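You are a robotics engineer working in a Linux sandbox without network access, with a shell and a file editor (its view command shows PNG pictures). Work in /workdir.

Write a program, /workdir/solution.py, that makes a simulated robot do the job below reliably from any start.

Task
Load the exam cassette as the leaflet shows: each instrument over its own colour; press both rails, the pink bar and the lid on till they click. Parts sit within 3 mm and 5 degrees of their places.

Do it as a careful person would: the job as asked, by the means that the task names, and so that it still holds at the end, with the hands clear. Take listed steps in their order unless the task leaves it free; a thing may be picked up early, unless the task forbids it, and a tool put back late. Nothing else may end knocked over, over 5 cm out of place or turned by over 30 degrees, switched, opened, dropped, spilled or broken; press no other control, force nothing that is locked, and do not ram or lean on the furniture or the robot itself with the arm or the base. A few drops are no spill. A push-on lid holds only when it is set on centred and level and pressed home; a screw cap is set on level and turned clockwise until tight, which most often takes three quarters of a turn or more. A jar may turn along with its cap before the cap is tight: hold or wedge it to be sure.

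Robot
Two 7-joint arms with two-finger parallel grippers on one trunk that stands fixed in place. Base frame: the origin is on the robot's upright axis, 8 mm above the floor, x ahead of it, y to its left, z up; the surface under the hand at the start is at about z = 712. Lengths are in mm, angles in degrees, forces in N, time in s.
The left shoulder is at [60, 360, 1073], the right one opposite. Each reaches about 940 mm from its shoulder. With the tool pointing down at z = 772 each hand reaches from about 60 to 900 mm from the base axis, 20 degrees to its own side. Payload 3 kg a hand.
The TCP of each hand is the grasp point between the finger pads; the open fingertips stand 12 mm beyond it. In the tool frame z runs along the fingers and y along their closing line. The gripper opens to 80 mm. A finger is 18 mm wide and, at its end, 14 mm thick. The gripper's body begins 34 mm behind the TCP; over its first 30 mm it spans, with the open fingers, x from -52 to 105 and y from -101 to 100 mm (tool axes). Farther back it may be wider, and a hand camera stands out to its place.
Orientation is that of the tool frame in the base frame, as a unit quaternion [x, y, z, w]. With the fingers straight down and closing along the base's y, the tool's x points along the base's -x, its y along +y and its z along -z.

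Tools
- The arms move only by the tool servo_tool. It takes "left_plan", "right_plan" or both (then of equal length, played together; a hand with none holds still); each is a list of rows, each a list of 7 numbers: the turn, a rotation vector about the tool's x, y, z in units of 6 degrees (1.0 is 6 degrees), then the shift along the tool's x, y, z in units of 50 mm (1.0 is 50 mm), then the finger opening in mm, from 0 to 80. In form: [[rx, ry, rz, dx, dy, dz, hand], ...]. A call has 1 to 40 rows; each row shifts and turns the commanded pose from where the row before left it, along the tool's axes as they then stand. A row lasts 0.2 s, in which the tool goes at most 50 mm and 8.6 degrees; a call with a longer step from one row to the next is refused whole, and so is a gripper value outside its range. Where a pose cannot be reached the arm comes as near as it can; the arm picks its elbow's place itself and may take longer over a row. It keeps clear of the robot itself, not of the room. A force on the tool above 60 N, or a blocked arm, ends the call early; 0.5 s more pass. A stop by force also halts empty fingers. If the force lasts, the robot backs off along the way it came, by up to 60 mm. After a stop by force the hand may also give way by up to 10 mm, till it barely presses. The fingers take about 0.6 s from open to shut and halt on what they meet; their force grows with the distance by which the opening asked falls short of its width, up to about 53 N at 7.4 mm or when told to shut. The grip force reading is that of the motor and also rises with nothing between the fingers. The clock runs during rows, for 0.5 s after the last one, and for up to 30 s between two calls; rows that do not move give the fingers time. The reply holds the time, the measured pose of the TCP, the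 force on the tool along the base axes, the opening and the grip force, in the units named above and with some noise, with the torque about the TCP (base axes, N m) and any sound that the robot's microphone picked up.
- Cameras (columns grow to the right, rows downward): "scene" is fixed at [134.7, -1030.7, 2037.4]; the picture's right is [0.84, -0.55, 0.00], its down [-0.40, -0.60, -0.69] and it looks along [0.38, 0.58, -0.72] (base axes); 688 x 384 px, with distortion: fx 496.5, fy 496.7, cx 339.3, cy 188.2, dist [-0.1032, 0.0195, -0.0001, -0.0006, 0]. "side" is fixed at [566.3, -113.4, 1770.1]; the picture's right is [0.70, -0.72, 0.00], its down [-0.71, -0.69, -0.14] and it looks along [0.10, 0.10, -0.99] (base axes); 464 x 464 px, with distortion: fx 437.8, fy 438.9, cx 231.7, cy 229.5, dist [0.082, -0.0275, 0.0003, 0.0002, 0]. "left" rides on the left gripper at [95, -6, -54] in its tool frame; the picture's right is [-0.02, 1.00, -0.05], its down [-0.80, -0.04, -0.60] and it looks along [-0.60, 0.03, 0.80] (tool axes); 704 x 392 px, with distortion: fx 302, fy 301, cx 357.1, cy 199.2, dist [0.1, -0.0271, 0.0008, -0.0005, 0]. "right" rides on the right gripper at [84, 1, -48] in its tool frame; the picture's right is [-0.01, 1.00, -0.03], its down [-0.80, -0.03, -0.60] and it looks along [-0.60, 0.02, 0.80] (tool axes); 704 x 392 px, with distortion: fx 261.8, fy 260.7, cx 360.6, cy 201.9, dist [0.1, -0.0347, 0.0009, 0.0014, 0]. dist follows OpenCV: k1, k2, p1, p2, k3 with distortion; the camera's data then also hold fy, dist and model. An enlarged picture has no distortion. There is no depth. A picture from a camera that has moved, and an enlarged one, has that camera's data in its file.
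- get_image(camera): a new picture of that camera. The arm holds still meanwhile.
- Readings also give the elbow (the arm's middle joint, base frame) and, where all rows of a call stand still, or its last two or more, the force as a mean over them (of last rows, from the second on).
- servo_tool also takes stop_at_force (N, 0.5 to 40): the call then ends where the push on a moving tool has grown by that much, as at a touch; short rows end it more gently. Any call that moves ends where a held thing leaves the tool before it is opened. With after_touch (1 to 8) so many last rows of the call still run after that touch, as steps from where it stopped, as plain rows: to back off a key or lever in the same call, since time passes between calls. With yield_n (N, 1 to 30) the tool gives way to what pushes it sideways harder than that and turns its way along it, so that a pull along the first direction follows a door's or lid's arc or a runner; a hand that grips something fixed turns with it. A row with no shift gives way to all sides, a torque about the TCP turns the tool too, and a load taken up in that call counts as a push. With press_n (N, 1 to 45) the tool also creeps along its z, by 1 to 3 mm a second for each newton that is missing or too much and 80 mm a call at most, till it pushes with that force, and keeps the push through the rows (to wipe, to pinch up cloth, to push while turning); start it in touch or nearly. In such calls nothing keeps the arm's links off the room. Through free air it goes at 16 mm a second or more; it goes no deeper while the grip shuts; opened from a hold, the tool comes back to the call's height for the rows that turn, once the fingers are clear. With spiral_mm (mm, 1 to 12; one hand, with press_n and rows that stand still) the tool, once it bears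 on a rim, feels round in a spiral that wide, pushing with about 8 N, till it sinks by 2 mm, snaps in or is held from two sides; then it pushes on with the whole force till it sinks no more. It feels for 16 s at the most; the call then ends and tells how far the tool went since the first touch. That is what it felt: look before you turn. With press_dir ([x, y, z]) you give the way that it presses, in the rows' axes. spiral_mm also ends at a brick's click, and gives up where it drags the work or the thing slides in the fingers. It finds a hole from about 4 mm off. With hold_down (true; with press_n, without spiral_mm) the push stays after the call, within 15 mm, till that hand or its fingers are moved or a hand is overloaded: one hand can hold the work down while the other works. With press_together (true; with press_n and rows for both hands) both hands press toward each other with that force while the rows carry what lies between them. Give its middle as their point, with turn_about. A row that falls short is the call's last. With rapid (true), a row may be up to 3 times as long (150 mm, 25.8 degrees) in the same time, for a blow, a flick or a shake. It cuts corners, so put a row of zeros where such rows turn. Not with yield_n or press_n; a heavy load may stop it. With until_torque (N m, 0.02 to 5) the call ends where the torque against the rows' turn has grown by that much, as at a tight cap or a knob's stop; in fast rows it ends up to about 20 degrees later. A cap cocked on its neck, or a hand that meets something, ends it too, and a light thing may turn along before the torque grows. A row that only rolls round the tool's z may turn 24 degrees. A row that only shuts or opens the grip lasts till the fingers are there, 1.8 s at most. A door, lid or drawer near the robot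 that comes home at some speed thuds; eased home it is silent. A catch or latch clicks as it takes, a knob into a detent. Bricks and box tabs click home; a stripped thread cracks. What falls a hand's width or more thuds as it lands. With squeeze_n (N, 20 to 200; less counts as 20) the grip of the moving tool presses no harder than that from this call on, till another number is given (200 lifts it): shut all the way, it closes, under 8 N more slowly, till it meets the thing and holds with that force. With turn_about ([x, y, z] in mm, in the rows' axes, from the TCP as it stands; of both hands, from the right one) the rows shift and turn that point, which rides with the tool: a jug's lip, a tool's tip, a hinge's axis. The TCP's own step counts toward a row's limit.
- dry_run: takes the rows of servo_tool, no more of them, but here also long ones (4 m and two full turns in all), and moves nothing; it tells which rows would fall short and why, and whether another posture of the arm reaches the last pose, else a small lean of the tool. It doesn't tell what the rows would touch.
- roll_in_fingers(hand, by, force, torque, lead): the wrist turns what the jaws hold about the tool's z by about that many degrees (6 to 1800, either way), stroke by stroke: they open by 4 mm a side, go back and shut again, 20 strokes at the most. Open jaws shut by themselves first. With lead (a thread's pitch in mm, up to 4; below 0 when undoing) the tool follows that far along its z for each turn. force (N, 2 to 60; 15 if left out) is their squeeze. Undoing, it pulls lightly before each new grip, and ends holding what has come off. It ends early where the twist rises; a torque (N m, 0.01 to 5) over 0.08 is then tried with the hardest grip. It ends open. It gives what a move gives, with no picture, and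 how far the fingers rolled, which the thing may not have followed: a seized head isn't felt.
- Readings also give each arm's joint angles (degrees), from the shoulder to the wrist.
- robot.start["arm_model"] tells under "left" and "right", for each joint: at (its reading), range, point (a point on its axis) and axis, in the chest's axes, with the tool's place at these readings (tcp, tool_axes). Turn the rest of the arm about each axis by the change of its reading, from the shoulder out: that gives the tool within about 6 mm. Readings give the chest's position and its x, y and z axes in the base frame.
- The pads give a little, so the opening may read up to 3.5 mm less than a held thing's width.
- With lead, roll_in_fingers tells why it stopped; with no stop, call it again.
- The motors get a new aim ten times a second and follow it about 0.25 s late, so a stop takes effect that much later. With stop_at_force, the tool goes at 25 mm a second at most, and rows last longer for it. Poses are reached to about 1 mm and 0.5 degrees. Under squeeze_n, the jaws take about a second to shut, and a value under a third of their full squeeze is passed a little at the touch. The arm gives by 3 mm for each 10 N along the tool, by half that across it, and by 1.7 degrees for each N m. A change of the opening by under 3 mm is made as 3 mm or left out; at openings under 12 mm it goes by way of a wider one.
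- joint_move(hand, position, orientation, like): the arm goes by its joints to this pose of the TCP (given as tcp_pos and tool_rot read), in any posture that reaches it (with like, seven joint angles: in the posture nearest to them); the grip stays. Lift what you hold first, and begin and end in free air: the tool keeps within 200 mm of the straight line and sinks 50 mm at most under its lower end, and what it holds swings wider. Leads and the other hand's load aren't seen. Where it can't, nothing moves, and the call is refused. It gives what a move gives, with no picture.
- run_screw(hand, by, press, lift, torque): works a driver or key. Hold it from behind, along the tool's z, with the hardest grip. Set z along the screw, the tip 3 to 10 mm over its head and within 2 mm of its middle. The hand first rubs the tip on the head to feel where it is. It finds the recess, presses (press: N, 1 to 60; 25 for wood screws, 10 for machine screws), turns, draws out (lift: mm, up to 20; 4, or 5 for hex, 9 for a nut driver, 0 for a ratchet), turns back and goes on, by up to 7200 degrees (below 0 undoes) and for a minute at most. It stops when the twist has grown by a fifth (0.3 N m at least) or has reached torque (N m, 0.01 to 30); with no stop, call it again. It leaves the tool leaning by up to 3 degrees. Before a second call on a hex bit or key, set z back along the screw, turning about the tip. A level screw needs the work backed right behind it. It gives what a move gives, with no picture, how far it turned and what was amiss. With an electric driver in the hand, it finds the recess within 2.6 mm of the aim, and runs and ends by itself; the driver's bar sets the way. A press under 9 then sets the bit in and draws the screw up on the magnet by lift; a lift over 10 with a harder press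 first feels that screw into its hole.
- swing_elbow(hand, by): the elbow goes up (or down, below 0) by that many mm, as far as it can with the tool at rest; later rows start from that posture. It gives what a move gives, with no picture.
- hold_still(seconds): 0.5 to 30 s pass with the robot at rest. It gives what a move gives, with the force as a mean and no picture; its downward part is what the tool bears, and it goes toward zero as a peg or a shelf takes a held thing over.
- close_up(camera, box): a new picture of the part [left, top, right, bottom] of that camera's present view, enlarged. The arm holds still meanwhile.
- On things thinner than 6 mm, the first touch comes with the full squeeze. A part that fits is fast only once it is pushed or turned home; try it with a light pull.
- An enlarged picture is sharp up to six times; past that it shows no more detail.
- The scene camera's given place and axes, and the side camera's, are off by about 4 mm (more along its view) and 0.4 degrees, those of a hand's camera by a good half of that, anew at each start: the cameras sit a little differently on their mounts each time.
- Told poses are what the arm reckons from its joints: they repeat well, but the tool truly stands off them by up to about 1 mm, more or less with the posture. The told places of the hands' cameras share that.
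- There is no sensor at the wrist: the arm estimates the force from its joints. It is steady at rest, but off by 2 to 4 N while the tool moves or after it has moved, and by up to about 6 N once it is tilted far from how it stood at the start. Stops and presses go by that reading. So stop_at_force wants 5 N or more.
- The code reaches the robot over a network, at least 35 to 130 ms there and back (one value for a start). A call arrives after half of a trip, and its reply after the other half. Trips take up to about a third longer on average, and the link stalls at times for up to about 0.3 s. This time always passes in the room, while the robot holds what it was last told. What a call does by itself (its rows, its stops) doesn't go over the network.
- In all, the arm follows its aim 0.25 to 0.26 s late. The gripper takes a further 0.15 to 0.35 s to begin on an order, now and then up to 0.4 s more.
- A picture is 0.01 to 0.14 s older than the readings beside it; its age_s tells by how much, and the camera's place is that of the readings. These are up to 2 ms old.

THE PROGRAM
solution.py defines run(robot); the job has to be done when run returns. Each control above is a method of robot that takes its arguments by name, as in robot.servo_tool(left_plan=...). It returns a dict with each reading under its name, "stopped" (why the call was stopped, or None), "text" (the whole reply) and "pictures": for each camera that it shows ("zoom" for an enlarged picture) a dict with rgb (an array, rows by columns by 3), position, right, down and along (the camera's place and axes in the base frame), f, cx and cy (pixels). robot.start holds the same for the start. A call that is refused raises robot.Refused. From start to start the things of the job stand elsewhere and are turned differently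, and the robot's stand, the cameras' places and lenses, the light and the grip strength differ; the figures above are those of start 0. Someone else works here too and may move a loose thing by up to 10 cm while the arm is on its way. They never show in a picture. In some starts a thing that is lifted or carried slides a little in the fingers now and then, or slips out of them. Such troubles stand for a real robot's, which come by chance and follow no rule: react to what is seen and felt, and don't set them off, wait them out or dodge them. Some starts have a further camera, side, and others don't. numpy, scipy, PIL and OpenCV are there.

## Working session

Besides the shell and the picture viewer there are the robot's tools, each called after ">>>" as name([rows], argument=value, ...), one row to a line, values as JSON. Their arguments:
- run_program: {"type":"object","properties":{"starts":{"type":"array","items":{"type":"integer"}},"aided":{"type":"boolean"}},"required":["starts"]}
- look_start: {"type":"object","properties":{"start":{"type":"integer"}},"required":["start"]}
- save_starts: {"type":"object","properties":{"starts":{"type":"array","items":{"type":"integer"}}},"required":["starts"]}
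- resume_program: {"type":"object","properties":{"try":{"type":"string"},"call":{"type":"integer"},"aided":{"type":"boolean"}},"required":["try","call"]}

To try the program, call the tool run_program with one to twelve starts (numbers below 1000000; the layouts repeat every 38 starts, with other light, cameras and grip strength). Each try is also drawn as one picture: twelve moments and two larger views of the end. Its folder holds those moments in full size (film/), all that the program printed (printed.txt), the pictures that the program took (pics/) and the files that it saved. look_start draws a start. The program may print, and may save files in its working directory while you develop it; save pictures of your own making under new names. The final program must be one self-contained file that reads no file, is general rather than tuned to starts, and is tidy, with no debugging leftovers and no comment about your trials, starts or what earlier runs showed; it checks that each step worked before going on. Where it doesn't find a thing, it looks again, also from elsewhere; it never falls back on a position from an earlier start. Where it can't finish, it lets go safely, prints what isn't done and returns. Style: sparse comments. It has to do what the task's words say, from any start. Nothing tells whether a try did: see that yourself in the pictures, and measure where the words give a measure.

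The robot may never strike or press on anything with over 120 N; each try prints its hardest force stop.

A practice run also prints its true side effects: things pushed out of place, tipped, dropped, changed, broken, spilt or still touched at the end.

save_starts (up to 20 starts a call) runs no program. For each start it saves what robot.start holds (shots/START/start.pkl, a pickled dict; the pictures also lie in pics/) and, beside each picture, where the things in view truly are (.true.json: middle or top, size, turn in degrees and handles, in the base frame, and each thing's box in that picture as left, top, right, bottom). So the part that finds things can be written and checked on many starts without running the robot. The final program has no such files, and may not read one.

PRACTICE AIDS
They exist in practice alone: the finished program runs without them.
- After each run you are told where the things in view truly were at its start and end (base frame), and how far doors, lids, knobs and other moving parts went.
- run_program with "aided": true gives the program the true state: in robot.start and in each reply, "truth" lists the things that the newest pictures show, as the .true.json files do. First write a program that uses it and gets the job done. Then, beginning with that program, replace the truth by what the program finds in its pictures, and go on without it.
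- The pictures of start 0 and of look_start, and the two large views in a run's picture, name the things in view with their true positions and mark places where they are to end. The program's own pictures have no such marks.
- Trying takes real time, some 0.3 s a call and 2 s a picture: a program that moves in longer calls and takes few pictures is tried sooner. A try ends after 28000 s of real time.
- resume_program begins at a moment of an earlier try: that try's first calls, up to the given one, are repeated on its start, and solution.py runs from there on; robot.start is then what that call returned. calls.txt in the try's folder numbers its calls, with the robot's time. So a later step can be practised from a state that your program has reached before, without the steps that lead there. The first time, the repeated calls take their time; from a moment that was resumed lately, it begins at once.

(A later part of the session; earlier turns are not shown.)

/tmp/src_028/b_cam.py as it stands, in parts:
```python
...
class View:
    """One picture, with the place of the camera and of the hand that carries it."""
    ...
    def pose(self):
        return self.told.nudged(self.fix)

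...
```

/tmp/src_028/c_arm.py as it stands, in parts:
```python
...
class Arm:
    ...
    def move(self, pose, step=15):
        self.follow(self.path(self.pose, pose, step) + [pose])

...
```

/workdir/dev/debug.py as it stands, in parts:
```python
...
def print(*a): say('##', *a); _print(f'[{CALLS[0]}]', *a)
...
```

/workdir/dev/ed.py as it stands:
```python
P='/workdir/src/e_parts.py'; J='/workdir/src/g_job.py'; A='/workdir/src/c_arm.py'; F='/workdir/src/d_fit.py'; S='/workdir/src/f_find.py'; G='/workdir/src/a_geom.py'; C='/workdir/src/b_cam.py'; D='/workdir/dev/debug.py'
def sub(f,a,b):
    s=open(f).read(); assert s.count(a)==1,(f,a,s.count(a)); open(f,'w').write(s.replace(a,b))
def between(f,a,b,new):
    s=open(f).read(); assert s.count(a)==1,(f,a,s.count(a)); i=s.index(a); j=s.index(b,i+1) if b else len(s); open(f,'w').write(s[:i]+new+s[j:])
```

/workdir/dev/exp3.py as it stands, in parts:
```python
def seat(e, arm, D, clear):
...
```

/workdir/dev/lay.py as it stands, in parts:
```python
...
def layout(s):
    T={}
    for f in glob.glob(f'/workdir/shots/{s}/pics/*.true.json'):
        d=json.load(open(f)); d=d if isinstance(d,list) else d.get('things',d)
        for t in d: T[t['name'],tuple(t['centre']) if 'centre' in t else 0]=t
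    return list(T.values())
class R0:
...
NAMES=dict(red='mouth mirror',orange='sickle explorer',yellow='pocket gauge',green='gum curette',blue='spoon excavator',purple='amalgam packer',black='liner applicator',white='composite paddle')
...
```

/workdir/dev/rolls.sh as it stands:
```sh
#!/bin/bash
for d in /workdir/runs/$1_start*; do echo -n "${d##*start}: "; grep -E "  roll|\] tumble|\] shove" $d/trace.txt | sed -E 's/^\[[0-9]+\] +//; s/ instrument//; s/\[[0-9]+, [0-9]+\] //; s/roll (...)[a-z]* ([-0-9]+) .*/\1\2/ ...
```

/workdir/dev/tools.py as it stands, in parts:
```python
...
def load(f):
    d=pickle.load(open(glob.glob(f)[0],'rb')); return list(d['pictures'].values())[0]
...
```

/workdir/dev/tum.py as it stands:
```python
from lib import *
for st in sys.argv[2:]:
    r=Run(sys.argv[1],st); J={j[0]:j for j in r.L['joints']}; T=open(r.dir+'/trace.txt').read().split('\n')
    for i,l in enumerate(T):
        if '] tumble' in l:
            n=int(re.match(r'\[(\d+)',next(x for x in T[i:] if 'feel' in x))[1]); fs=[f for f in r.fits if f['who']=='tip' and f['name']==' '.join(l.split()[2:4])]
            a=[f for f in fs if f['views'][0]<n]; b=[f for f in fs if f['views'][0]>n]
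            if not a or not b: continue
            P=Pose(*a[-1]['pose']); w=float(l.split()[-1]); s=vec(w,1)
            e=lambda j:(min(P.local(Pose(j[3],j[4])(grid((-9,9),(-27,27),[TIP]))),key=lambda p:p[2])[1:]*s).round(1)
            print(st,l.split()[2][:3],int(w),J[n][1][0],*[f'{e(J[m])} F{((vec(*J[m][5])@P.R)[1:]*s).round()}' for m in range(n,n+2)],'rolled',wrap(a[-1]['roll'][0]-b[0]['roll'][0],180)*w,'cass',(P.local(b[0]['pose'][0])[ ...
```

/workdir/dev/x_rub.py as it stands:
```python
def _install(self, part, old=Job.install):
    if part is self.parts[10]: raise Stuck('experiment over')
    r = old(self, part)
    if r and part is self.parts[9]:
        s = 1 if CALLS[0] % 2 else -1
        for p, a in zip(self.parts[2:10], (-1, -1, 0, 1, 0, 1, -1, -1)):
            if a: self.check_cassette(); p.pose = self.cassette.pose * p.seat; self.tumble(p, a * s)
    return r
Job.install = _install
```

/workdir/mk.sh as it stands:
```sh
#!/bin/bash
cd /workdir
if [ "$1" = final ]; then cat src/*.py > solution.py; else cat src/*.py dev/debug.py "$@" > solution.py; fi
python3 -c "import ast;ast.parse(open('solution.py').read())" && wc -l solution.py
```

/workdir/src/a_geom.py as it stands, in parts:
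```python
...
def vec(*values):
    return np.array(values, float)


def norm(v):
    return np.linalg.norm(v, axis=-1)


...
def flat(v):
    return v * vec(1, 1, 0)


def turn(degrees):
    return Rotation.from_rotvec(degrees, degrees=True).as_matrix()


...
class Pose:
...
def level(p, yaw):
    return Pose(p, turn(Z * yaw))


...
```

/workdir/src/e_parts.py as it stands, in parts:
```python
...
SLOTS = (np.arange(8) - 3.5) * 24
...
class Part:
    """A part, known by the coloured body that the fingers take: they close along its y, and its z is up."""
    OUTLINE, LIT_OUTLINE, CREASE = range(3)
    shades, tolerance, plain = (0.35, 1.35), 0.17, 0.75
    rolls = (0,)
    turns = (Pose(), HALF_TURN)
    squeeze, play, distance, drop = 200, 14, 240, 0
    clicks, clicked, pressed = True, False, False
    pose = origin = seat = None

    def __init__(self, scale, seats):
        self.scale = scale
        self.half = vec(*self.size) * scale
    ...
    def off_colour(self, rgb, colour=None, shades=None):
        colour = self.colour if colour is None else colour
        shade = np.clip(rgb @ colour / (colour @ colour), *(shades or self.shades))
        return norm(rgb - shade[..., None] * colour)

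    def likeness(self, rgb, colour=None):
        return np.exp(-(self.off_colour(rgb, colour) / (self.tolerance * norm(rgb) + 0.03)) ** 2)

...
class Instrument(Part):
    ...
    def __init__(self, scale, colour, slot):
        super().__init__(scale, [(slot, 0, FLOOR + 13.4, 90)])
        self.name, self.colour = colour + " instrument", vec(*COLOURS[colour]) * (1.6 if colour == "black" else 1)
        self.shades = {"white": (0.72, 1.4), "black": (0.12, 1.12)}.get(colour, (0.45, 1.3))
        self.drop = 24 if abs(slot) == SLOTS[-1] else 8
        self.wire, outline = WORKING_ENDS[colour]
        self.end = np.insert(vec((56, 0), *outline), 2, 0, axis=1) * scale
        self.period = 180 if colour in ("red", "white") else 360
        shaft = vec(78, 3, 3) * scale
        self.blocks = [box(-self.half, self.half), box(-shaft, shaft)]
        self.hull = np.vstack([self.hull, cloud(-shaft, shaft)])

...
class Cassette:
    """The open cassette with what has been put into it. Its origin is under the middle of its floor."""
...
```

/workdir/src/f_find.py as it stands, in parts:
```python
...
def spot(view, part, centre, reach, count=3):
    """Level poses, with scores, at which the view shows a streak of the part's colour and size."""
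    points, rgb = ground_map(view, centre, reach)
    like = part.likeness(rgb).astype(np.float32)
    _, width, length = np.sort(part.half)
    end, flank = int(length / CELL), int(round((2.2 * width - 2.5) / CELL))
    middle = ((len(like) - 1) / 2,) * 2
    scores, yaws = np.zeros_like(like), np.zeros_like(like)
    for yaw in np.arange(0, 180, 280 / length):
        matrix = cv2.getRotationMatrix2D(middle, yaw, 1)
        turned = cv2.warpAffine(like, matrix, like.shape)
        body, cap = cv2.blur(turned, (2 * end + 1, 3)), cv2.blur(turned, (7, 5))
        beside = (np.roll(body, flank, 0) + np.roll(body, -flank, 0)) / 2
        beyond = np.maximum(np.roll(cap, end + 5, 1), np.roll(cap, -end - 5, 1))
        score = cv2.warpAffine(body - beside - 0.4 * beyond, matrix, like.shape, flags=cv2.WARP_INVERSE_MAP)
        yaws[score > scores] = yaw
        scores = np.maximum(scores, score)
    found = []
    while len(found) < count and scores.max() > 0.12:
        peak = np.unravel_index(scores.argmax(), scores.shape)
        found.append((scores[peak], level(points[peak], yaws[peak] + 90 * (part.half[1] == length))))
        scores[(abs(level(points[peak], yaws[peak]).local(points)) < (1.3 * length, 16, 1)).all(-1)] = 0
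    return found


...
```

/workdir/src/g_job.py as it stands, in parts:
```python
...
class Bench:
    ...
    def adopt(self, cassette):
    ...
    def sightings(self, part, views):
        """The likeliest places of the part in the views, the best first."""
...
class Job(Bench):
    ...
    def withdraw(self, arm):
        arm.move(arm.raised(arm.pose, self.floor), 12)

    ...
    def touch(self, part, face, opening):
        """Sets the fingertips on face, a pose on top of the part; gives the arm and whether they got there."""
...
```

```bash
cd /workdir; for r in 036_start150 037_start150 038_start143; do echo == $r; sed -n '/def tumble(self/,/def seat_under/p' runs/$r/solution.py; done; cd dev; export OMP_NUM_THREADS=1; for r in 036 037 038; do ./rolls.sh $r; done; python3 tum.py 037 143 150 151
```

```text
== 036_start150
    def tumble(self, part, way):
        """Rolls an instrument onto its next facet, toward its y or -y, with the edge of the fingertips."""
        edge = Pose(Y * way * -1.5, turn(X * way * 14))
        arm, there = self.touch(part, edge * level(Y * way * 9, 90), 28)
        if there:
            arm.move(arm.pose + part.pose.y * way * 8 + Z * -3.2, 1)
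        self.withdraw(arm)

    def seat_under(self, part):
== 037_start150
    def tumble(self, part, way):
        """Rolls an instrument onto its next facet, toward its y or -y, with the edge of the fingertips."""
        inward = np.sign(part.seat.p[0])
        edge = Pose(Y * way * 2.2, turn(X * inward * 24))
        arm, there = self.touch(part, edge * level(Y * inward * 9, 90), 28)
        if there:
            arm.move(arm.pose + part.pose.y * way * 4.5 + Z * -3, 1)
        self.withdraw(arm)

    def seat_under(self, part):
== 038_start143
    def tumble(self, part, way):
        """Rolls an instrument onto its next facet, toward its y or -y, with the edge of the fingertips."""
        inward = np.sign(part.seat.p[0])
        arm, there = self.touch(part, Pose(Y * -inward, turn(X * inward * 20)) * level(Y * inward * 9, 90), 28)
        if there:
            across, down = (8, 3.2) if way == inward else (6.5, 1.8)
            arm.move(arm.pose + part.pose.y * way * across + Z * -down, 1)
        self.withdraw(arm)

    def seat_under(self, part):
150: blu0 pur0 bla0 whi0 red0 ora0 yel-5 gre-10 Tred-1 Tora-1 Tgre1 Tpur1 Tbla-1 Twhi1 blu0 pur0 bla45 whi-45 Tbla1 Twhi1 blu0 pur0 bla-5 whi50 Twhi1 blu0 pur0 bla-5 whi0 Swhi-2.8 blu0 pur0 bla0 whi0 red45 ora45 yel0 gre-45 Tred-1 Tora1 Tgre-1 red-90 ora0 yel-5 gre10 Tred-1 Sgre-2.5 red-30 ora0 yel0 gre0 Tred-1 red20 ora0 yel-5 gre-5 Sred-3.0 red0 ora0 yel-5 gre-5 
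151: blu0 pur0 bla0 whi-45 red0 ora0 yel-5 gre-5 Tred-1 Tora-1 Tgre1 Tpur1 Tbla-1 Twhi1 
143: Tred-1 Tora-1 Tgre1 Tpur1 Tbla-1 Twhi-1 blu0 pur-45 bla30 whi45 Tpur-1 blu0 pur-10 bla35 whi45 Tbla1 blu5 pur0 bla0 whi45 Twhi1 blu0 pur0 bla0 whi0 Swhi-3.0 blu0 pur0 bla0 whi0 red-40 ora85 yel0 gre-90 Tred-1 red-40 ora90 yel-5 gre-85 Tred-1 red0 ora90 yel0 gre-90 Tora1 red0 ora60 yel-5 gre-85 Tora1 red0 ora15 yel0 gre-90 Tgre-1 red0 ora10 yel0 gre-90 Tgre-1 red0 ora5 yel-5 gre-90 Tgre-1 red0 ora0 yel0 gre-85 Tgre-1 red0 ora0 yel0 gre-90 
150: Tred1 Tora1 Tgre-1 Tpur-1 Tbla1 Twhi1 blu0 pur-5 bla-5 whi-5 red-40 ora-45 yel0 gre0 Tred-1 red-40 ora-40 yel-5 gre0 Tred-1 red-30 ora-40 yel-5 gre0 Tred-1 red0 ora-45 yel-5 gre-5 Tora-1 red0 ora-45 yel0 gre0 Tora-1 red0 ora-30 yel0 gre0 Tora-1 red0 ora-15 yel0 gre0 
151: Tred1 Tora1 Tgre-1 Tpur-1 Tbla1 Twhi1 blu-5 pur20 bla0 whi-45 Spur-3.0 blu-5 pur0 bla0 whi-45 Twhi-1 blu0 pur0 bla0 whi-35 Twhi-1 blu0 pur0 bla0 whi-5 red0 ora-30 yel0 gre0 Tora-1 red0 ora-45 yel0 gre0 Tora-1 red0 ora-45 yel0 gre0 Tora-1 red0 ora-45 yel0 gre0 Tora-1 red0 ora-45 yel5 gre0 
143: Tred-1 Tora-1 Tgre1 Tpur1 Tbla-1 Twhi-1 blu0 pur-45 bla40 whi45 Tpur-1 blu0 pur-25 bla45 whi45 Tpur-1 blu0 pur-25 bla45 whi45 Tpur-1 blu0 pur-30 bla45 whi45 Tpur-1 blu0 pur-20 bla45 whi45 Tbla1 blu0 pur-20 bla0 whi45 Twhi1 blu0 pur-20 bla-5 whi0 red40 ora45 yel0 gre5 Tred1 red45 ora45 yel0 gre0 Tred1 red25 ora45 yel-5 gre0 Tred1 red30 ora45 yel0 gre0 Tred1 red30 ora45 yel0 gre0 Tora1 red35 ora25 yel0 gre0 Tora1 red35 ora20 yel0 gre0 
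151: Tred-1 Tora-1 Tgre1 Tpur1 Tbla-1 Twhi-1 blu-5 pur-45 bla10 whi-15 Tpur-1 blu0 pur-35 bla10 whi-10 Tpur-1 blu0 pur-35 bla5 whi-5 Tpur-1 blu0 pur-45 bla0 whi-5 Tpur-1 blu0 pur-45 bla0 whi-5 red40 ora45 yel0 gre0 Tred1 red35 ora45 yel0 gre-5 Tred1 red30 ora45 yel0 gre0 Tred1 red25 ora45 yel0 gre0 Tred1 red20 ora45 yel0 gre-5 Sred2.5 red15 ora45 yel0 gre-5 Tora1 red15 ora30 yel0 gre-5 Tora1 red15 ora35 yel0 gre-5 Tora1 red15 ora35 yel-5 gre-5 Tora1 red10 ora30 yel0 gre0 Syel-2.5 red5 ora30 yel0 gre-5 
143 pur -1 r [2.6 5.5] F[-1.  1.] [7.3 3.2] F[-1.  5.] rolled 35.0 cass [0.4 0. ]
143 bla 1 r [3.8 0.6] F[4. 2.] [ 5.4 -0.6] F[-2.  6.] rolled 35.0 cass [ 0.  -2.1]
143 whi 1 r [2.5 6. ] F[2. 0.] [6.6 2.3] F[ 1. -0.] rolled 45.0 cass [ 0.6 -0.1]
143 red -1 r [3.7 3.2] F[3. 3.] [ 7.2 -0. ] F[-0.  1.] rolled -0.0 cass [ 0.4 -1. ]
143 red -1 r [1.2 6. ] F[1. 2.] [6.3 2.8] F[-1.  2.] rolled 40.0 cass [-0.2 -0. ]
143 ora 1 r [1.9 5.9] F[1. 1.] [5.9 3.8] F[-0.  4.] rolled 30.0 cass [-0.   0.1]
143 ora 1 r [3.2 5.3] F[1. 1.] [7.  3.3] F[-0.  4.] rolled 45.0 cass [-0.5 -0.1]
143 gre -1 r [5.6 0.8] F[3. 4.] [ 6.3 -0.9] F[-3.  5.] rolled -0.0 cass [-0.  -0.3]
143 gre -1 r [3.9 3.1] F[2. 5.] [ 5.2 -0.8] F[-3.  4.] rolled -0.0 cass [-0.  -1.1]
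143 gre -1 r [3.7 2.7] F[4. 5.] [ 5.5 -0.6] F[-2.  4.] rolled 5.0 cass [-0.  -1.1]
143 gre -1 r [5.3 0.5] F[3. 3.] [ 5.8 -0.6] F[-2.  6.] rolled -5.0 cass [-0.  -0.9]
150 red -1 r [1.2 5.4] F[3. 1.] [7.2 1.5] F[1. 1.] rolled -0.0 cass [-0.1 -0.1]
150 red -1 r [3.8 0.7] F[6. 3.] [ 4.4 -1.1] F[-2.  5.] rolled 10.0 cass [-0.5 -1.9]
150 red -1 r [2.5 4.8] F[3. 1.] [7.4 1.2] F[2. 1.] rolled 30.0 cass [-0.1 -0. ]
150 ora -1 r [2.8 4.3] F[3. 2.] [7.  0.8] F[2. 0.] rolled -0.0 cass [0.1 0.2]
150 ora -1 r [4.1 2.1] F[6. 4.] [ 6.2 -1. ] F[-0.  2.] rolled 15.0 cass [ 0.1 -0.4]
150 ora -1 r [2.1 5. ] F[2. 3.] [6.9 2.1] F[1. 1.] rolled 15.0 cass [0.1 0.2]
151 whi -1 r [4.1 4.7] F[-1.  2.] [7.1 3.2] F[-2.  7.] rolled 10.0 cass [0.4 0.4]
151 whi -1 r [2.2 5.6] F[-1.  2.] [6.1 4.3] F[-2.  6.] rolled 30.0 cass [-0.  0.]
151 ora -1 r [3.6 0.7] F[2. 2.] [ 5.9 -0.6] F[-4.  5.] rolled -15.0 cass [ 0.  -0.9]
151 ora -1 r [2.2 0.6] F[1. 2.] [ 5.1 -0.3] F[-3.  5.] rolled -0.0 cass [-0.1 -2. ]
151 ora -1 r [2.1 0.6] F[1. 3.] [ 4.7 -0.4] F[-3.  5.] rolled -0.0 cass [ 0.  -2.3]
151 ora -1 r [2.  1.4] F[2. 2.] [ 4.3 -0.4] F[-4.  4.] rolled -0.0 cass [ 0.2 -2.5]
```

```bash
cd /workdir/dev; python3 - <<'E'
from ed import *
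between(J,'''        inward = np.sign(part.seat.p[0])
''','''        self.withdraw(arm)''','''        toward_wall = part.outermost and way * part.seat.p[0] < 0
        side, start, lean, across = (-way, 2.2, 24, 4.5) if toward_wall else (way, -1.5, 14, 8)
        arm, there = self.touch(part, Pose(Y * way * start, turn(X * side * lean)) * level(Y * side * 9, 90), 28)
        if there:
            arm.move(arm.pose + part.pose.y * way * across + Z * -3.1, 1)
''')
sub(P,'''        self.drop = 24 if abs(slot) == SLOTS[-1] else 8
''','''        self.outermost = abs(slot) == SLOTS[-1]
        self.drop = 24 if self.outermost else 8
''')
E
cd ..; ./mk.sh dev/x_rub.py; cat dev/lib.py; cat dev/lay.py | head -30; cat dev/resurvey.py
```

```text
1676 solution.py
import glob, pickle, sys, json
exec(''.join(open(f).read() for f in sorted(glob.glob('/workdir/src/*.py'))))
from show import mont
def log(s, run='008'):
    return pickle.load(open(f'/workdir/runs/{run}_start{s}/log.pkl','rb'))
def views(L):
    fix={'left':np.zeros(6),'right':np.zeros(6)}
    V=[]
    for s in L['shots']:
        v=View(s['pic'],fix[s['side']],Pose(s['p'],s['R']),s['gap']); v.side=s['side']; v.tag=s['tag']; V.append(v)
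    return V,fix
def truth(L,name): return [t for t in L['truth'] if name in t['name']]
np.set_printoptions(suppress=True,linewidth=200)
def rectv(v,o,ex,ey,xr,yr,s,g=10,gain=150):
    xs=np.arange(xr[0],xr[1],1/s); ys=np.arange(yr[1],yr[0],-1/s)
    A,B=np.meshgrid(xs,ys); im=np.clip(v.colour_at(o+A[...,None]*ex+B[...,None]*ey)*gain,0,255).astype(np.uint8)
    if g:
        for x in range(int(np.ceil(xr[0]/g))*g,int(xr[1]),g):
            for y in range(int(np.ceil(yr[0]/g))*g,int(yr[1]),g):
                cv2.drawMarker(im,(int((x-xr[0])*s),int((yr[1]-y)*s)),(255,0,0),cv2.MARKER_CROSS,5)
            cv2.putText(im,str(x),(int((x-xr[0])*s)-10,12),0,.4,(255,255,0))
        for y in range(int(np.ceil(yr[0]/g))*g,int(yr[1]),g): cv2.putText(im,str(y),(0,int((yr[1]-y)*s)+4),0,.4,(255,255,0))
    return im
def calibrated(st):
    L=log(st); V,fix=views(L); res=pickle.load(open('/workdir/dev/ba1.pkl','rb'))
    for side in fix: fix[side][:]=res[st,side][0]
    _,p,R,k=res[st,'right']
    return L,V,Pose(p,R),(k+res[st,'left'][3])/2
def draw(v,shape=None,pose=None,window=1,covers=(),gain=150,im=None):
    if im is None: im=np.clip(v.rgb*gain,0,255).astype(np.uint8).copy()
    if shape is not None:
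        m=Match(v,shape,pose,window,covers)
        if len(m.points):
            uv=v.project(pose(m.points))
            for a,b,f in zip(uv,m.target,m.found):
                cv2.circle(im,tuple((a*16).astype(int)),20,(255,255,0) if f else (255,0,0),-1,cv2.LINE_AA,4)
                if f: cv2.line(im,tuple((a*16).astype(int)),tuple((b*16).astype(int)),(255,0,255),1,cv2.LINE_AA,4)
    return im
def shots(run):
    L=pickle.load(open(glob.glob(f'/workdir/runs/{run}*/log.pkl')[0],'rb')); V=[]
    for s in L['shots']:
        v=View(s['pic'],s['fix'],Pose(s['p'],s['R']),s['gap']); v.side=s['side']; v.tag=s['tag']; v.C=Pose(*s['C']); v.k=s['k']; V.append(v)
    return V
from PIL import Image
class Run:
    def __init__(s,run,st=None):
        s.dir=glob.glob(f'/workdir/runs/{run}_start{st if st is not None else "*"}')[0]
        s.L=pickle.load(open(s.dir+'/log.pkl','rb')); s.S={x['n']:x for x in s.L['shots']}; s.fits=s.L['fits']; s.cache={}
        fs=sorted([f for f in glob.glob(s.dir+'/pics/*.png') if '/000_' not in f],key=lambda f:int(f.split('/')[-1].split('_')[0]))
        if 'SCORE' in open(s.dir+'/trace.txt').read(): fs=fs[:-len(glob.glob(s.dir+'/pics/000_*.png'))]
        if len(fs)!=len(s.S): print('pictures',len(fs),'shots',len(s.S))
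        s.files=dict(zip(list(s.S)[::-1],fs[::-1]))
    def view(s,n):
        if n not in s.cache:
            x=s.S[n]; f=[s.files[n]]
            pic=dict(x['pic'],rgb=np.array(Image.open(f[0]).convert('RGB')))
            v=View(pic,x['fix'],Pose(x['p'],x['R']),x['gap']); v.n=n; v.side=x['side']; s.cache[n]=v
        return s.cache[n]
    def fit_at(s,n,name=None): return [f for f in s.fits if f['views'][-1]==n and (name is None or name in f['name'])]
def shape_of(f):
    k=f['k']; n=f['name']
    if n=='rail': return Rail(k)
    if n=='pink bar': return Bar(k)
    if n=='lid': return Lid(k)
    if n=='cassette':
        c=Cassette(Pose(*f['starts'][0]),k,np.arange(8))
        for name,p,R in f['contents']:
            q=shape_of(dict(k=k,name=name)); q.seat=Pose(p,R); c.contents.append(q)
        return c
    col=n.split()[0]; return Instrument(k,col,SLOTS[list(COLOURS).index(col)])
def covers_of(f): return [(b,Pose(p,R)) for b,p,R in f['covers']]
from lib import *
def layout(s):
    T={}
    for f in glob.glob(f'/workdir/shots/{s}/pics/*.true.json'):
        d=json.load(open(f)); d=d if isinstance(d,list) else d.get('things',d)
        for t in d: T[t['name'],tuple(t['centre']) if 'centre' in t else 0]=t
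    return list(T.values())
class R0:
    def __init__(s,n): s.start=pickle.load(open(f'/workdir/shots/{n}/start.pkl','rb'))
NAMES=dict(red='mouth mirror',orange='sickle explorer',yellow='pocket gauge',green='gum curette',blue='spoon excavator',purple='amalgam packer',black='liner applicator',white='composite paddle')
def frame_of(T):
    k=[t for t in T if 'cassette lid' in t['name']][0]['size'][0]/221.2
    for t in T:
        if 'set-up board' in t['name']: k=t['size'][0]/830
    c=[t for t in T if t['name']=='exam cassette']
    if not c:
        l=[t for t in T if 'cassette lid' in t['name']][0]
        return level([*l['centre'][:2],l['foot_top_z'][0]],l['yaw'])*Pose([-260*k,-29*k,0]),k
    c=c[0]
    return level([*c['centre'][:2],c['centre'][2]-19*k],c['yaw']),k
# resurvey.py runs: repeats the survey on logged sweeps and compares with the truth of the layout
from lay import *
import time,re
for d in sorted(sum([glob.glob(f'/workdir/runs/{p}_start*') for p in sys.argv[1].split(',')],[])):
    run,st=d.split('/')[-1].split('_start'); r=Run(run,st); tr=open(d+'/trace.txt').read()
    n1=int(re.search(r'\[(\d+)\] survey',tr)[1]); n0=int(re.findall(r'\[(\d+)\] calibrate',tr)[-1])
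    V=[r.view(n) for n in r.S if n0<n<=n1]; f=[f for f in r.fits if f['name']=='cassette'][0]
    j=Job(R0(int(st)%38)); j.find_cassette=lambda:j.adopt(Cassette(Pose(*f['starts'][0]),f['k'],np.arange(8))); j.sweep=lambda:V
    t=time.time(); j.survey(); T=layout(int(st)%38); bad=[]
    for p in j.parts:
        n=NAMES.get(p.name.split()[0],p.name.split()[-1]); e=min([norm(flat(vec(*t['centre'])-p.pose.p)) for t in T if n in t['name']],default=0) if p.pose else 999
        if e>25: bad.append((p.name,round(e)))
    print(run,st,round(time.time()-t,1),bad,end=' | ')
```

>>> run_program(starts=[143,150,151], aided=true)

```text
start 143: the program ran to its end; ended at 953 s after 612 calls; force stops 0; side effects: none; picture: runs/039_start143/film.png
truly, at the start (base frame, mm): mouth mirror middle [778.0, -47.0, 734.0], turned -96.0 degrees; sickle explorer middle [781.0, 84.0, 734.0], turned -96.0 degrees; pocket gauge middle [761.0, -110.0, 734.0], turned -96.0 degrees; gum curette middle [777.0, 52.0, 734.0], turned -96.0 degrees; spoon excavator middle [774.0, 19.0, 734.0], turned -96.0 degrees; amalgam packer middle [764.0, -78.0, 734.0], turned -96.0 degrees; liner applicator middle [784.0, 117.0, 734.0], turned 84.0 degrees; composite paddle middle [771.0, -13.0, 734.0], turned -96.0 degrees; notched rail middle [563.0, -504.0, 730.0], turned 88.0 degrees; notched rail middle [623.0, -520.0, 730.0], turned -96.0 degrees; hold-down bar middle [599.0, -170.0, 726.0], turned -110.0 degrees; slotted cassette lid middle [762.0, -534.0, 735.0], turned -96.0 degrees; cassette set-up board middle [735.0, -263.0, 726.0], turned -96.0 degrees; exam cassette middle [760.0, -266.0, 740.0], turned -96.0 degrees
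truly, at the end (base frame, mm): mouth mirror middle [650.0, -169.0, 738.0], turned -96.0 degrees; sickle explorer middle [639.0, -192.0, 738.0], turned -96.0 degrees; pocket gauge middle [636.0, -216.0, 738.0], turned -96.0 degrees; gum curette middle [632.0, -240.0, 738.0], turned -96.0 degrees; spoon excavator middle [630.0, -263.0, 738.0], turned -96.0 degrees; amalgam packer middle [628.0, -287.0, 738.0], turned -96.0 degrees; liner applicator middle [624.0, -309.0, 738.0], turned 84.0 degrees; composite paddle middle [623.0, -334.0, 738.0], turned -96.0 degrees; notched rail middle [673.0, -255.0, 734.0], turned 84.0 degrees; notched rail middle [590.0, -247.0, 734.0], turned -96.0 degrees; hold-down bar middle [613.0, -19.0, 726.0], turned -96.0 degrees; slotted cassette lid middle [762.0, -534.0, 735.0], turned -96.0 degrees; exam cassette middle [632.0, -251.0, 740.0], turned -96.0 degrees; cassette set-up board middle [735.0, -263.0, 726.0], turned -96.0 degrees
[345] Trying again: the white instrument sits badly in the fingers.
[604] Stopped: experiment over. Not done: pink bar, lid.

start 150: the program ran to its end; ended at 1001 s after 645 calls; force stops 0; side effects: none; picture: runs/039_start150/film.png
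truly, at the start (base frame, mm): mouth mirror middle [797.0, 145.0, 748.0], turned -95.0 degrees; sickle explorer middle [795.0, 240.0, 748.0], turned -95.0 degrees; pocket gauge middle [781.0, 83.0, 748.0], turned -95.0 degrees; gum curette middle [798.0, 271.0, 748.0], turned 85.0 degrees; spoon excavator middle [792.0, 208.0, 748.0], turned -95.0 degrees; amalgam packer middle [784.0, 115.0, 748.0], turned -95.0 degrees; liner applicator middle [800.0, 302.0, 748.0], turned 85.0 degrees; composite paddle middle [789.0, 177.0, 748.0], turned -95.0 degrees; notched rail middle [599.0, -286.0, 745.0], turned 84.0 degrees; notched rail middle [653.0, -312.0, 745.0], turned -95.0 degrees; hold-down bar middle [558.0, -175.0, 733.0], turned 89.0 degrees; slotted cassette lid middle [788.0, -324.0, 749.0], turned -95.0 degrees; cassette set-up board middle [758.0, -64.0, 741.0], turned -95.0 degrees; exam cassette middle [782.0, -66.0, 754.0], turned -95.0 degrees
truly, at the end (base frame, mm): mouth mirror middle [675.0, 24.0, 752.0], turned 85.0 degrees; sickle explorer middle [661.0, 2.0, 752.0], turned -95.0 degrees; pocket gauge middle [660.0, -21.0, 752.0], turned -95.0 degrees; gum curette middle [658.0, -44.0, 752.0], turned 85.0 degrees; spoon excavator middle [655.0, -66.0, 752.0], turned -95.0 degrees; amalgam packer middle [653.0, -89.0, 752.0], turned -95.0 degrees; liner applicator middle [651.0, -111.0, 752.0], turned 85.0 degrees; composite paddle middle [651.0, -135.0, 752.0], turned -95.0 degrees; notched rail middle [616.0, -51.0, 748.0], turned 85.0 degrees; notched rail middle [697.0, -58.0, 748.0], turned -95.0 degrees; hold-down bar middle [637.0, 170.0, 741.0], turned 85.0 degrees; slotted cassette lid middle [788.0, -324.0, 749.0], turned -95.0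 degrees
[637] Stopped: experiment over. Not done: pink bar, lid.

start 151: the program ran to its end; ended at 829 s after 488 calls; force stops 0; side effects: none; picture: runs/039_start151/film.png
truly, at the start (base frame, mm): mouth mirror middle [794.0, 24.0, 741.0], turned -93.0 degrees; sickle explorer middle [789.0, 117.0, 741.0], turned -93.0 degrees; pocket gauge middle [780.0, -37.0, 741.0], turned -93.0 degrees; gum curette middle [791.0, 148.0, 741.0], turned 87.0 degrees; spoon excavator middle [787.0, 86.0, 741.0], turned -93.0 degrees; amalgam packer middle [782.0, -6.0, 741.0], turned -93.0 degrees; liner applicator middle [793.0, 179.0, 741.0], turned 87.0 degrees; composite paddle middle [785.0, 55.0, 741.0], turned -93.0 degrees; notched rail middle [613.0, -442.0, 738.0], turned 83.0 degrees; notched rail middle [665.0, -432.0, 738.0], turned -93.0 degrees; hold-down bar middle [568.0, -138.0, 726.0], turned 86.0 degrees; slotted cassette lid middle [798.0, -440.0, 742.0], turned -93.0 degrees; cassette set-up board middle [762.0, -184.0, 734.0], turned -93.0 degrees; exam cassette middle [785.0, -185.0, 746.0], turned -93.0 degrees
truly, at the end (base frame, mm): mouth mirror middle [682.0, -93.0, 745.0], turned -92.0 degrees; sickle explorer middle [673.0, -115.0, 745.0], turned -92.0 degrees; pocket gauge middle [672.0, -138.0, 745.0], turned -92.0 degrees; gum curette middle [671.0, -160.0, 745.0], turned 88.0 degrees; spoon excavator middle [670.0, -182.0, 745.0], turned -92.0 degrees; amalgam packer middle [668.0, -205.0, 745.0], turned -92.0 degrees; liner applicator middle [666.0, -227.0, 745.0], turned 88.0 degrees; composite paddle middle [666.0, -250.0, 745.0], turned -92.0 degrees; notched rail middle [630.0, -169.0, 741.0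], turned 88.0 degrees; notched rail middle [710.0, -173.0, 741.0], turned -92.0 degrees; hold-down bar middle [636.0, 43.0, 734.0], turned 87.0 degrees; slotted cassette lid middle [799.0, -440.0, 742.0], turned -93.0 degrees; exam cassette middle [670.0, -171.0, 746.0], turned -92.0 degrees
[84] Trying again: the rail is no longer where it was.
[480] Stopped: experiment over. Not done: pink bar, lid.
```

```bash
cd /workdir/dev; export OMP_NUM_THREADS=1; ./rolls.sh 039; python3 tum.py 039 143 150 151; python3 rep.py 039 | grep -v "feel .* touch"
```

```text
143: Tred1 Tora1 Tgre-1 Tpur-1 Tbla1 Twhi1 blu0 pur45 bla-90 whi-45 Tpur1 blu0 pur-5 bla-90 whi-45 Tbla-1 blu0 pur-5 bla-45 whi-45 Tbla-1 blu0 pur-5 bla0 whi-45 Twhi-1 blu0 pur0 bla0 whi-15 red-40 ora-90 yel0 gre45 Tred-1 red0 ora-90 yel-5 gre45 Tora-1 red0 ora-45 yel0 gre45 Tora-1 red0 ora0 yel0 gre45 Tgre1 red0 ora5 yel-5 gre0 
150: Tred-1 Tora-1 Tgre1 Tpur1 Tbla-1 Twhi-1 blu-5 pur-45 bla95 whi30 Tpur-1 blu-5 pur45 bla90 whi50 Tpur1 blu0 pur45 bla90 whi45 Tpur1 blu0 pur0 bla90 whi50 Tbla1 blu0 pur0 bla45 whi45 Tbla1 blu0 pur-5 bla-45 whi50 Tbla-1 blu-5 pur-5 bla-5 whi50 Spur-2.5 blu0 pur0 bla0 whi50 Twhi1 blu-5 pur0 bla0 whi0 red-90 ora45 yel0 gre-45 Tred-1 red0 ora45 yel0 gre-50 Tora1 red0 ora0 yel0 gre-45 Tgre-1 red0 ora0 yel0 gre-5 
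151: Tred1 Tora1 Tgre-1 Tpur-1 Tbla1 Twhi1 blu0 pur45 bla0 whi-5 Tpur1 blu0 pur0 bla0 whi-5 Spur-2.5 blu0 pur0 bla0 whi0 red0 ora0 yel0 gre45 Tgre1 red0 ora0 yel0 gre-5 
143 pur 1 r [-0.9  5.9] F[-0.  1.] [6.7 3.1] F[-1. -0.] rolled 50.0 cass [-0.6  0.2]
143 bla -1 r [-2.3  5.7] F[1. 1.] [6.5 2.6] F[-1.  1.] rolled 45.0 cass [-0.1  0.1]
143 bla -1 r [-1.7  5.8] F[-1.  1.] [6.6 3.5] F[-1.  0.] rolled 45.0 cass [-0.5 -0.2]
143 whi -1 r [2.2 5.5] F[-0.  0.] [7.2 3.3] F[-1.  3.] rolled 30.0 cass [0.8 0.2]
143 red -1 r [-2.7  5.9] F[-0.  2.] [5.9 3. ] F[1. 1.] rolled 40.0 cass [-0.7 -0.2]
143 ora -1 r [-2.6  5.5] F[-0.  3.] [5.9 1.8] F[-1.  2.] rolled 45.0 cass [ 0.3 -0.2]
143 ora -1 r [-2.8  5.8] F[0. 1.] [6.3 3. ] F[-1.  1.] rolled 45.0 cass [-0.6  0.3]
143 gre 1 r [-0.8  6. ] F[-1.  1.] [6.4 2.3] F[-0.  0.] rolled 45.0 cass [-0.2  0.1]
150 pur -1 r [-3.7  4.9] F[-0.  2.] [6.1 2.2] F[ 1. -0.] rolled 90.0 cass [-0.3  0.2]
150 pur 1 r [-1.7  5.4] F[-1.  1.] [6.1 2.5] F[0. 1.] rolled 0.0 cass [0.5 0.4]
150 pur 1 r [-1.4  5.3] F[-1. -0.] [6.8 1.6] F[-1.  1.] rolled 45.0 cass [ 0.4 -0. ]
150 bla 1 r [-2.1  5.2] F[-0.  2.] [5.8 2.6] F[-1.  1.] rolled 45.0 cass [-1.3 -0.2]
150 bla 1 r [-2.6  5. ] F[-1.  1.] [5.4 2.5] F[-1.  1.] rolled -90.0 cass [0.2 0.1]
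150 bla -1 r [-1.7  5.4] F[2. 2.] [7.  2.3] F[1. 1.] rolled 40.0 cass [ 0.4 -0. ]
150 whi 1 r [-0.3  5.3] F[-1.  2.] [7.9 2.2] F[-1.  1.] rolled 50.0 cass [-0.1  0.1]
150 red -1 r [-3.2  5. ] F[0. 2.] [5.8 2.2] F[3. 1.] rolled 90.0 cass [ 0.1 -0.1]
150 ora 1 r [-1.3  5.4] F[-1.  0.] [6.4 2.1] F[-1.  0.] rolled 45.0 cass [ 0.1 -0. ]
150 gre -1 r [-1.8  5.3] F[1. 1.] [6.3 2.5] F[2. 1.] rolled 40.0 cass [-0.2  0.2]
151 pur 1 r [-1.3  6.3] F[0. 3.] [7.1 3.3] F[1. 2.] rolled 45.0 cass [-0.   0.1]
151 gre 1 r [-1.5  6.4] F[1. 2.] [6.8 3.9] F[0. 1.] rolled 50.0 cass [ 0.1 -0. ]
== 039_start143
   [186] slide bedded orange instrument [184, 186] 2.2 0.33
   [237] fit track_cassette cassette [237] 0.58 x1 [ 0.7 -0.2 0. ] [-0. -0. 0.1]
   [345] slide check_hold white instrument [345] -5.5 0.32
   [345] ## Trying again: the white instrument sits badly in the fingers.
   [608] SCORE (313.0, 0, 'lid') (234.1, 0, 'bar') yaw 0 unseen 0 home [ -1.9 -129.1]
== 039_start150
   [641] SCORE (516.6, 0, 'bar') (302.0, 0, 'applicator') yaw 0 unseen 0 home [255.5 28.5]
== 039_start151
   [82] fit inspect rail [80, 82] 0.68 x1 [-0.3 -0.4 0.6] [-0.2 0.1 0. ]
   [84] fit pick rail [84] 0.00 x1 [0. 0. 0.] [0. 0. 0.]
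   [84] ## Trying again: the rail is no longer where it was.
   [96] feel right pick 6.5 STOP [0.2 0.5 6.5]
   [117] fit inspect rail [115, 117] 0.69 x30 [-0.1 0.3 0.2] [ 2.6 -0.1 0.1]
   [136] fit track_cassette cassette [134, 136] 0.86 x1 [0. 3.7 0. ] [ 0. -0. 0.7]
   [144] fit pick red instrument [144] 0.88 x1 [ 2.4 -1.4 -0. ] [ 0. -0. -0.]
   [352] fit track_cassette cassette [350, 352] 0.59 x1 [-0.1 -0.4 0. ] [0. 0. 0.1]
   [484] SCORE (299.7, 1, 'lid') (217.8, 1, 'bar') yaw 1 unseen 0 home [ -6.8 -116. ]
```

```bash
cd /workdir/dev; export OMP_NUM_THREADS=1; cat > blk2.py <<'E'
from lay import *
S=pickle.load(open('/tmp/sweeps.pkl','rb'))
import time
def views_of(s): return [View(l,x['fix'],Pose(x['p'],x['R']),x['gap']) for l,x in s]
res={}
for st,sv,cp,k in S:
    V=views_of(sv); j=Job(R0(int(st)%38)); j.adopt(Cassette(Pose(*cp),k,np.arange(8))); T=layout(int(st)%38)
    for col in ('black','white'):
      t=vec(*[t for t in T if NAMES[col] in t['name']][0]['centre'])
      for hi in ((1.12,0.9,0.75,0.6) if col=='black' else (1.4,)):
        p=Instrument(k,col,SLOTS[6]); p.shades=(p.shades[0],hi)
        f=j.sightings(p,V); d=[norm(flat(x.p-t)) for x in f]
        res.setdefault((col,hi),[]).append(next((i for i,x in enumerate(d) if x<22),9))
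for k,v in res.items(): print(k,''.join(map(str,v)))
E
time python3 blk2.py
```

```text
('black', 1.12) 000000900000000000200020000000900
('black', 0.9) 000000000000000000000000000000000
('black', 0.75) 000000000000000000000000000000000
('black', 0.6) 000000000000000000000000000000000
('white', 1.4) 000000000000000000000000000000000
real	1m14.867s
user	1m13.096s
sys	0m1.305s
```

```bash
cd /workdir/dev; python3 - <<'E'
from ed import *
sub(P,'''    def likeness(self, rgb, colour=None):
        return np.exp(-(self.off_colour(rgb, colour) /''','''    def likeness(self, rgb, colour=None, shades=None):
        return np.exp(-(self.off_colour(rgb, colour, shades) /''')
sub(P,'''    shades, tolerance, plain = (0.35, 1.35), 0.17, 0.75
''','''    shades, sure_shades, tolerance, plain = (0.35, 1.35), None, 0.17, 0.75
''')
sub(P,'''        self.outermost =''','''        self.sure_shades = (0.12, 0.75) if colour == "black" else None
        self.outermost =''')
sub(S,'like = part.likeness(rgb).astype','like = part.likeness(rgb, shades=part.sure_shades).astype')
E
cd ..; ./mk.sh; rm -rf /tmp/src_040; cp -r src /tmp/src_040
```

```text
1668 solution.py
```

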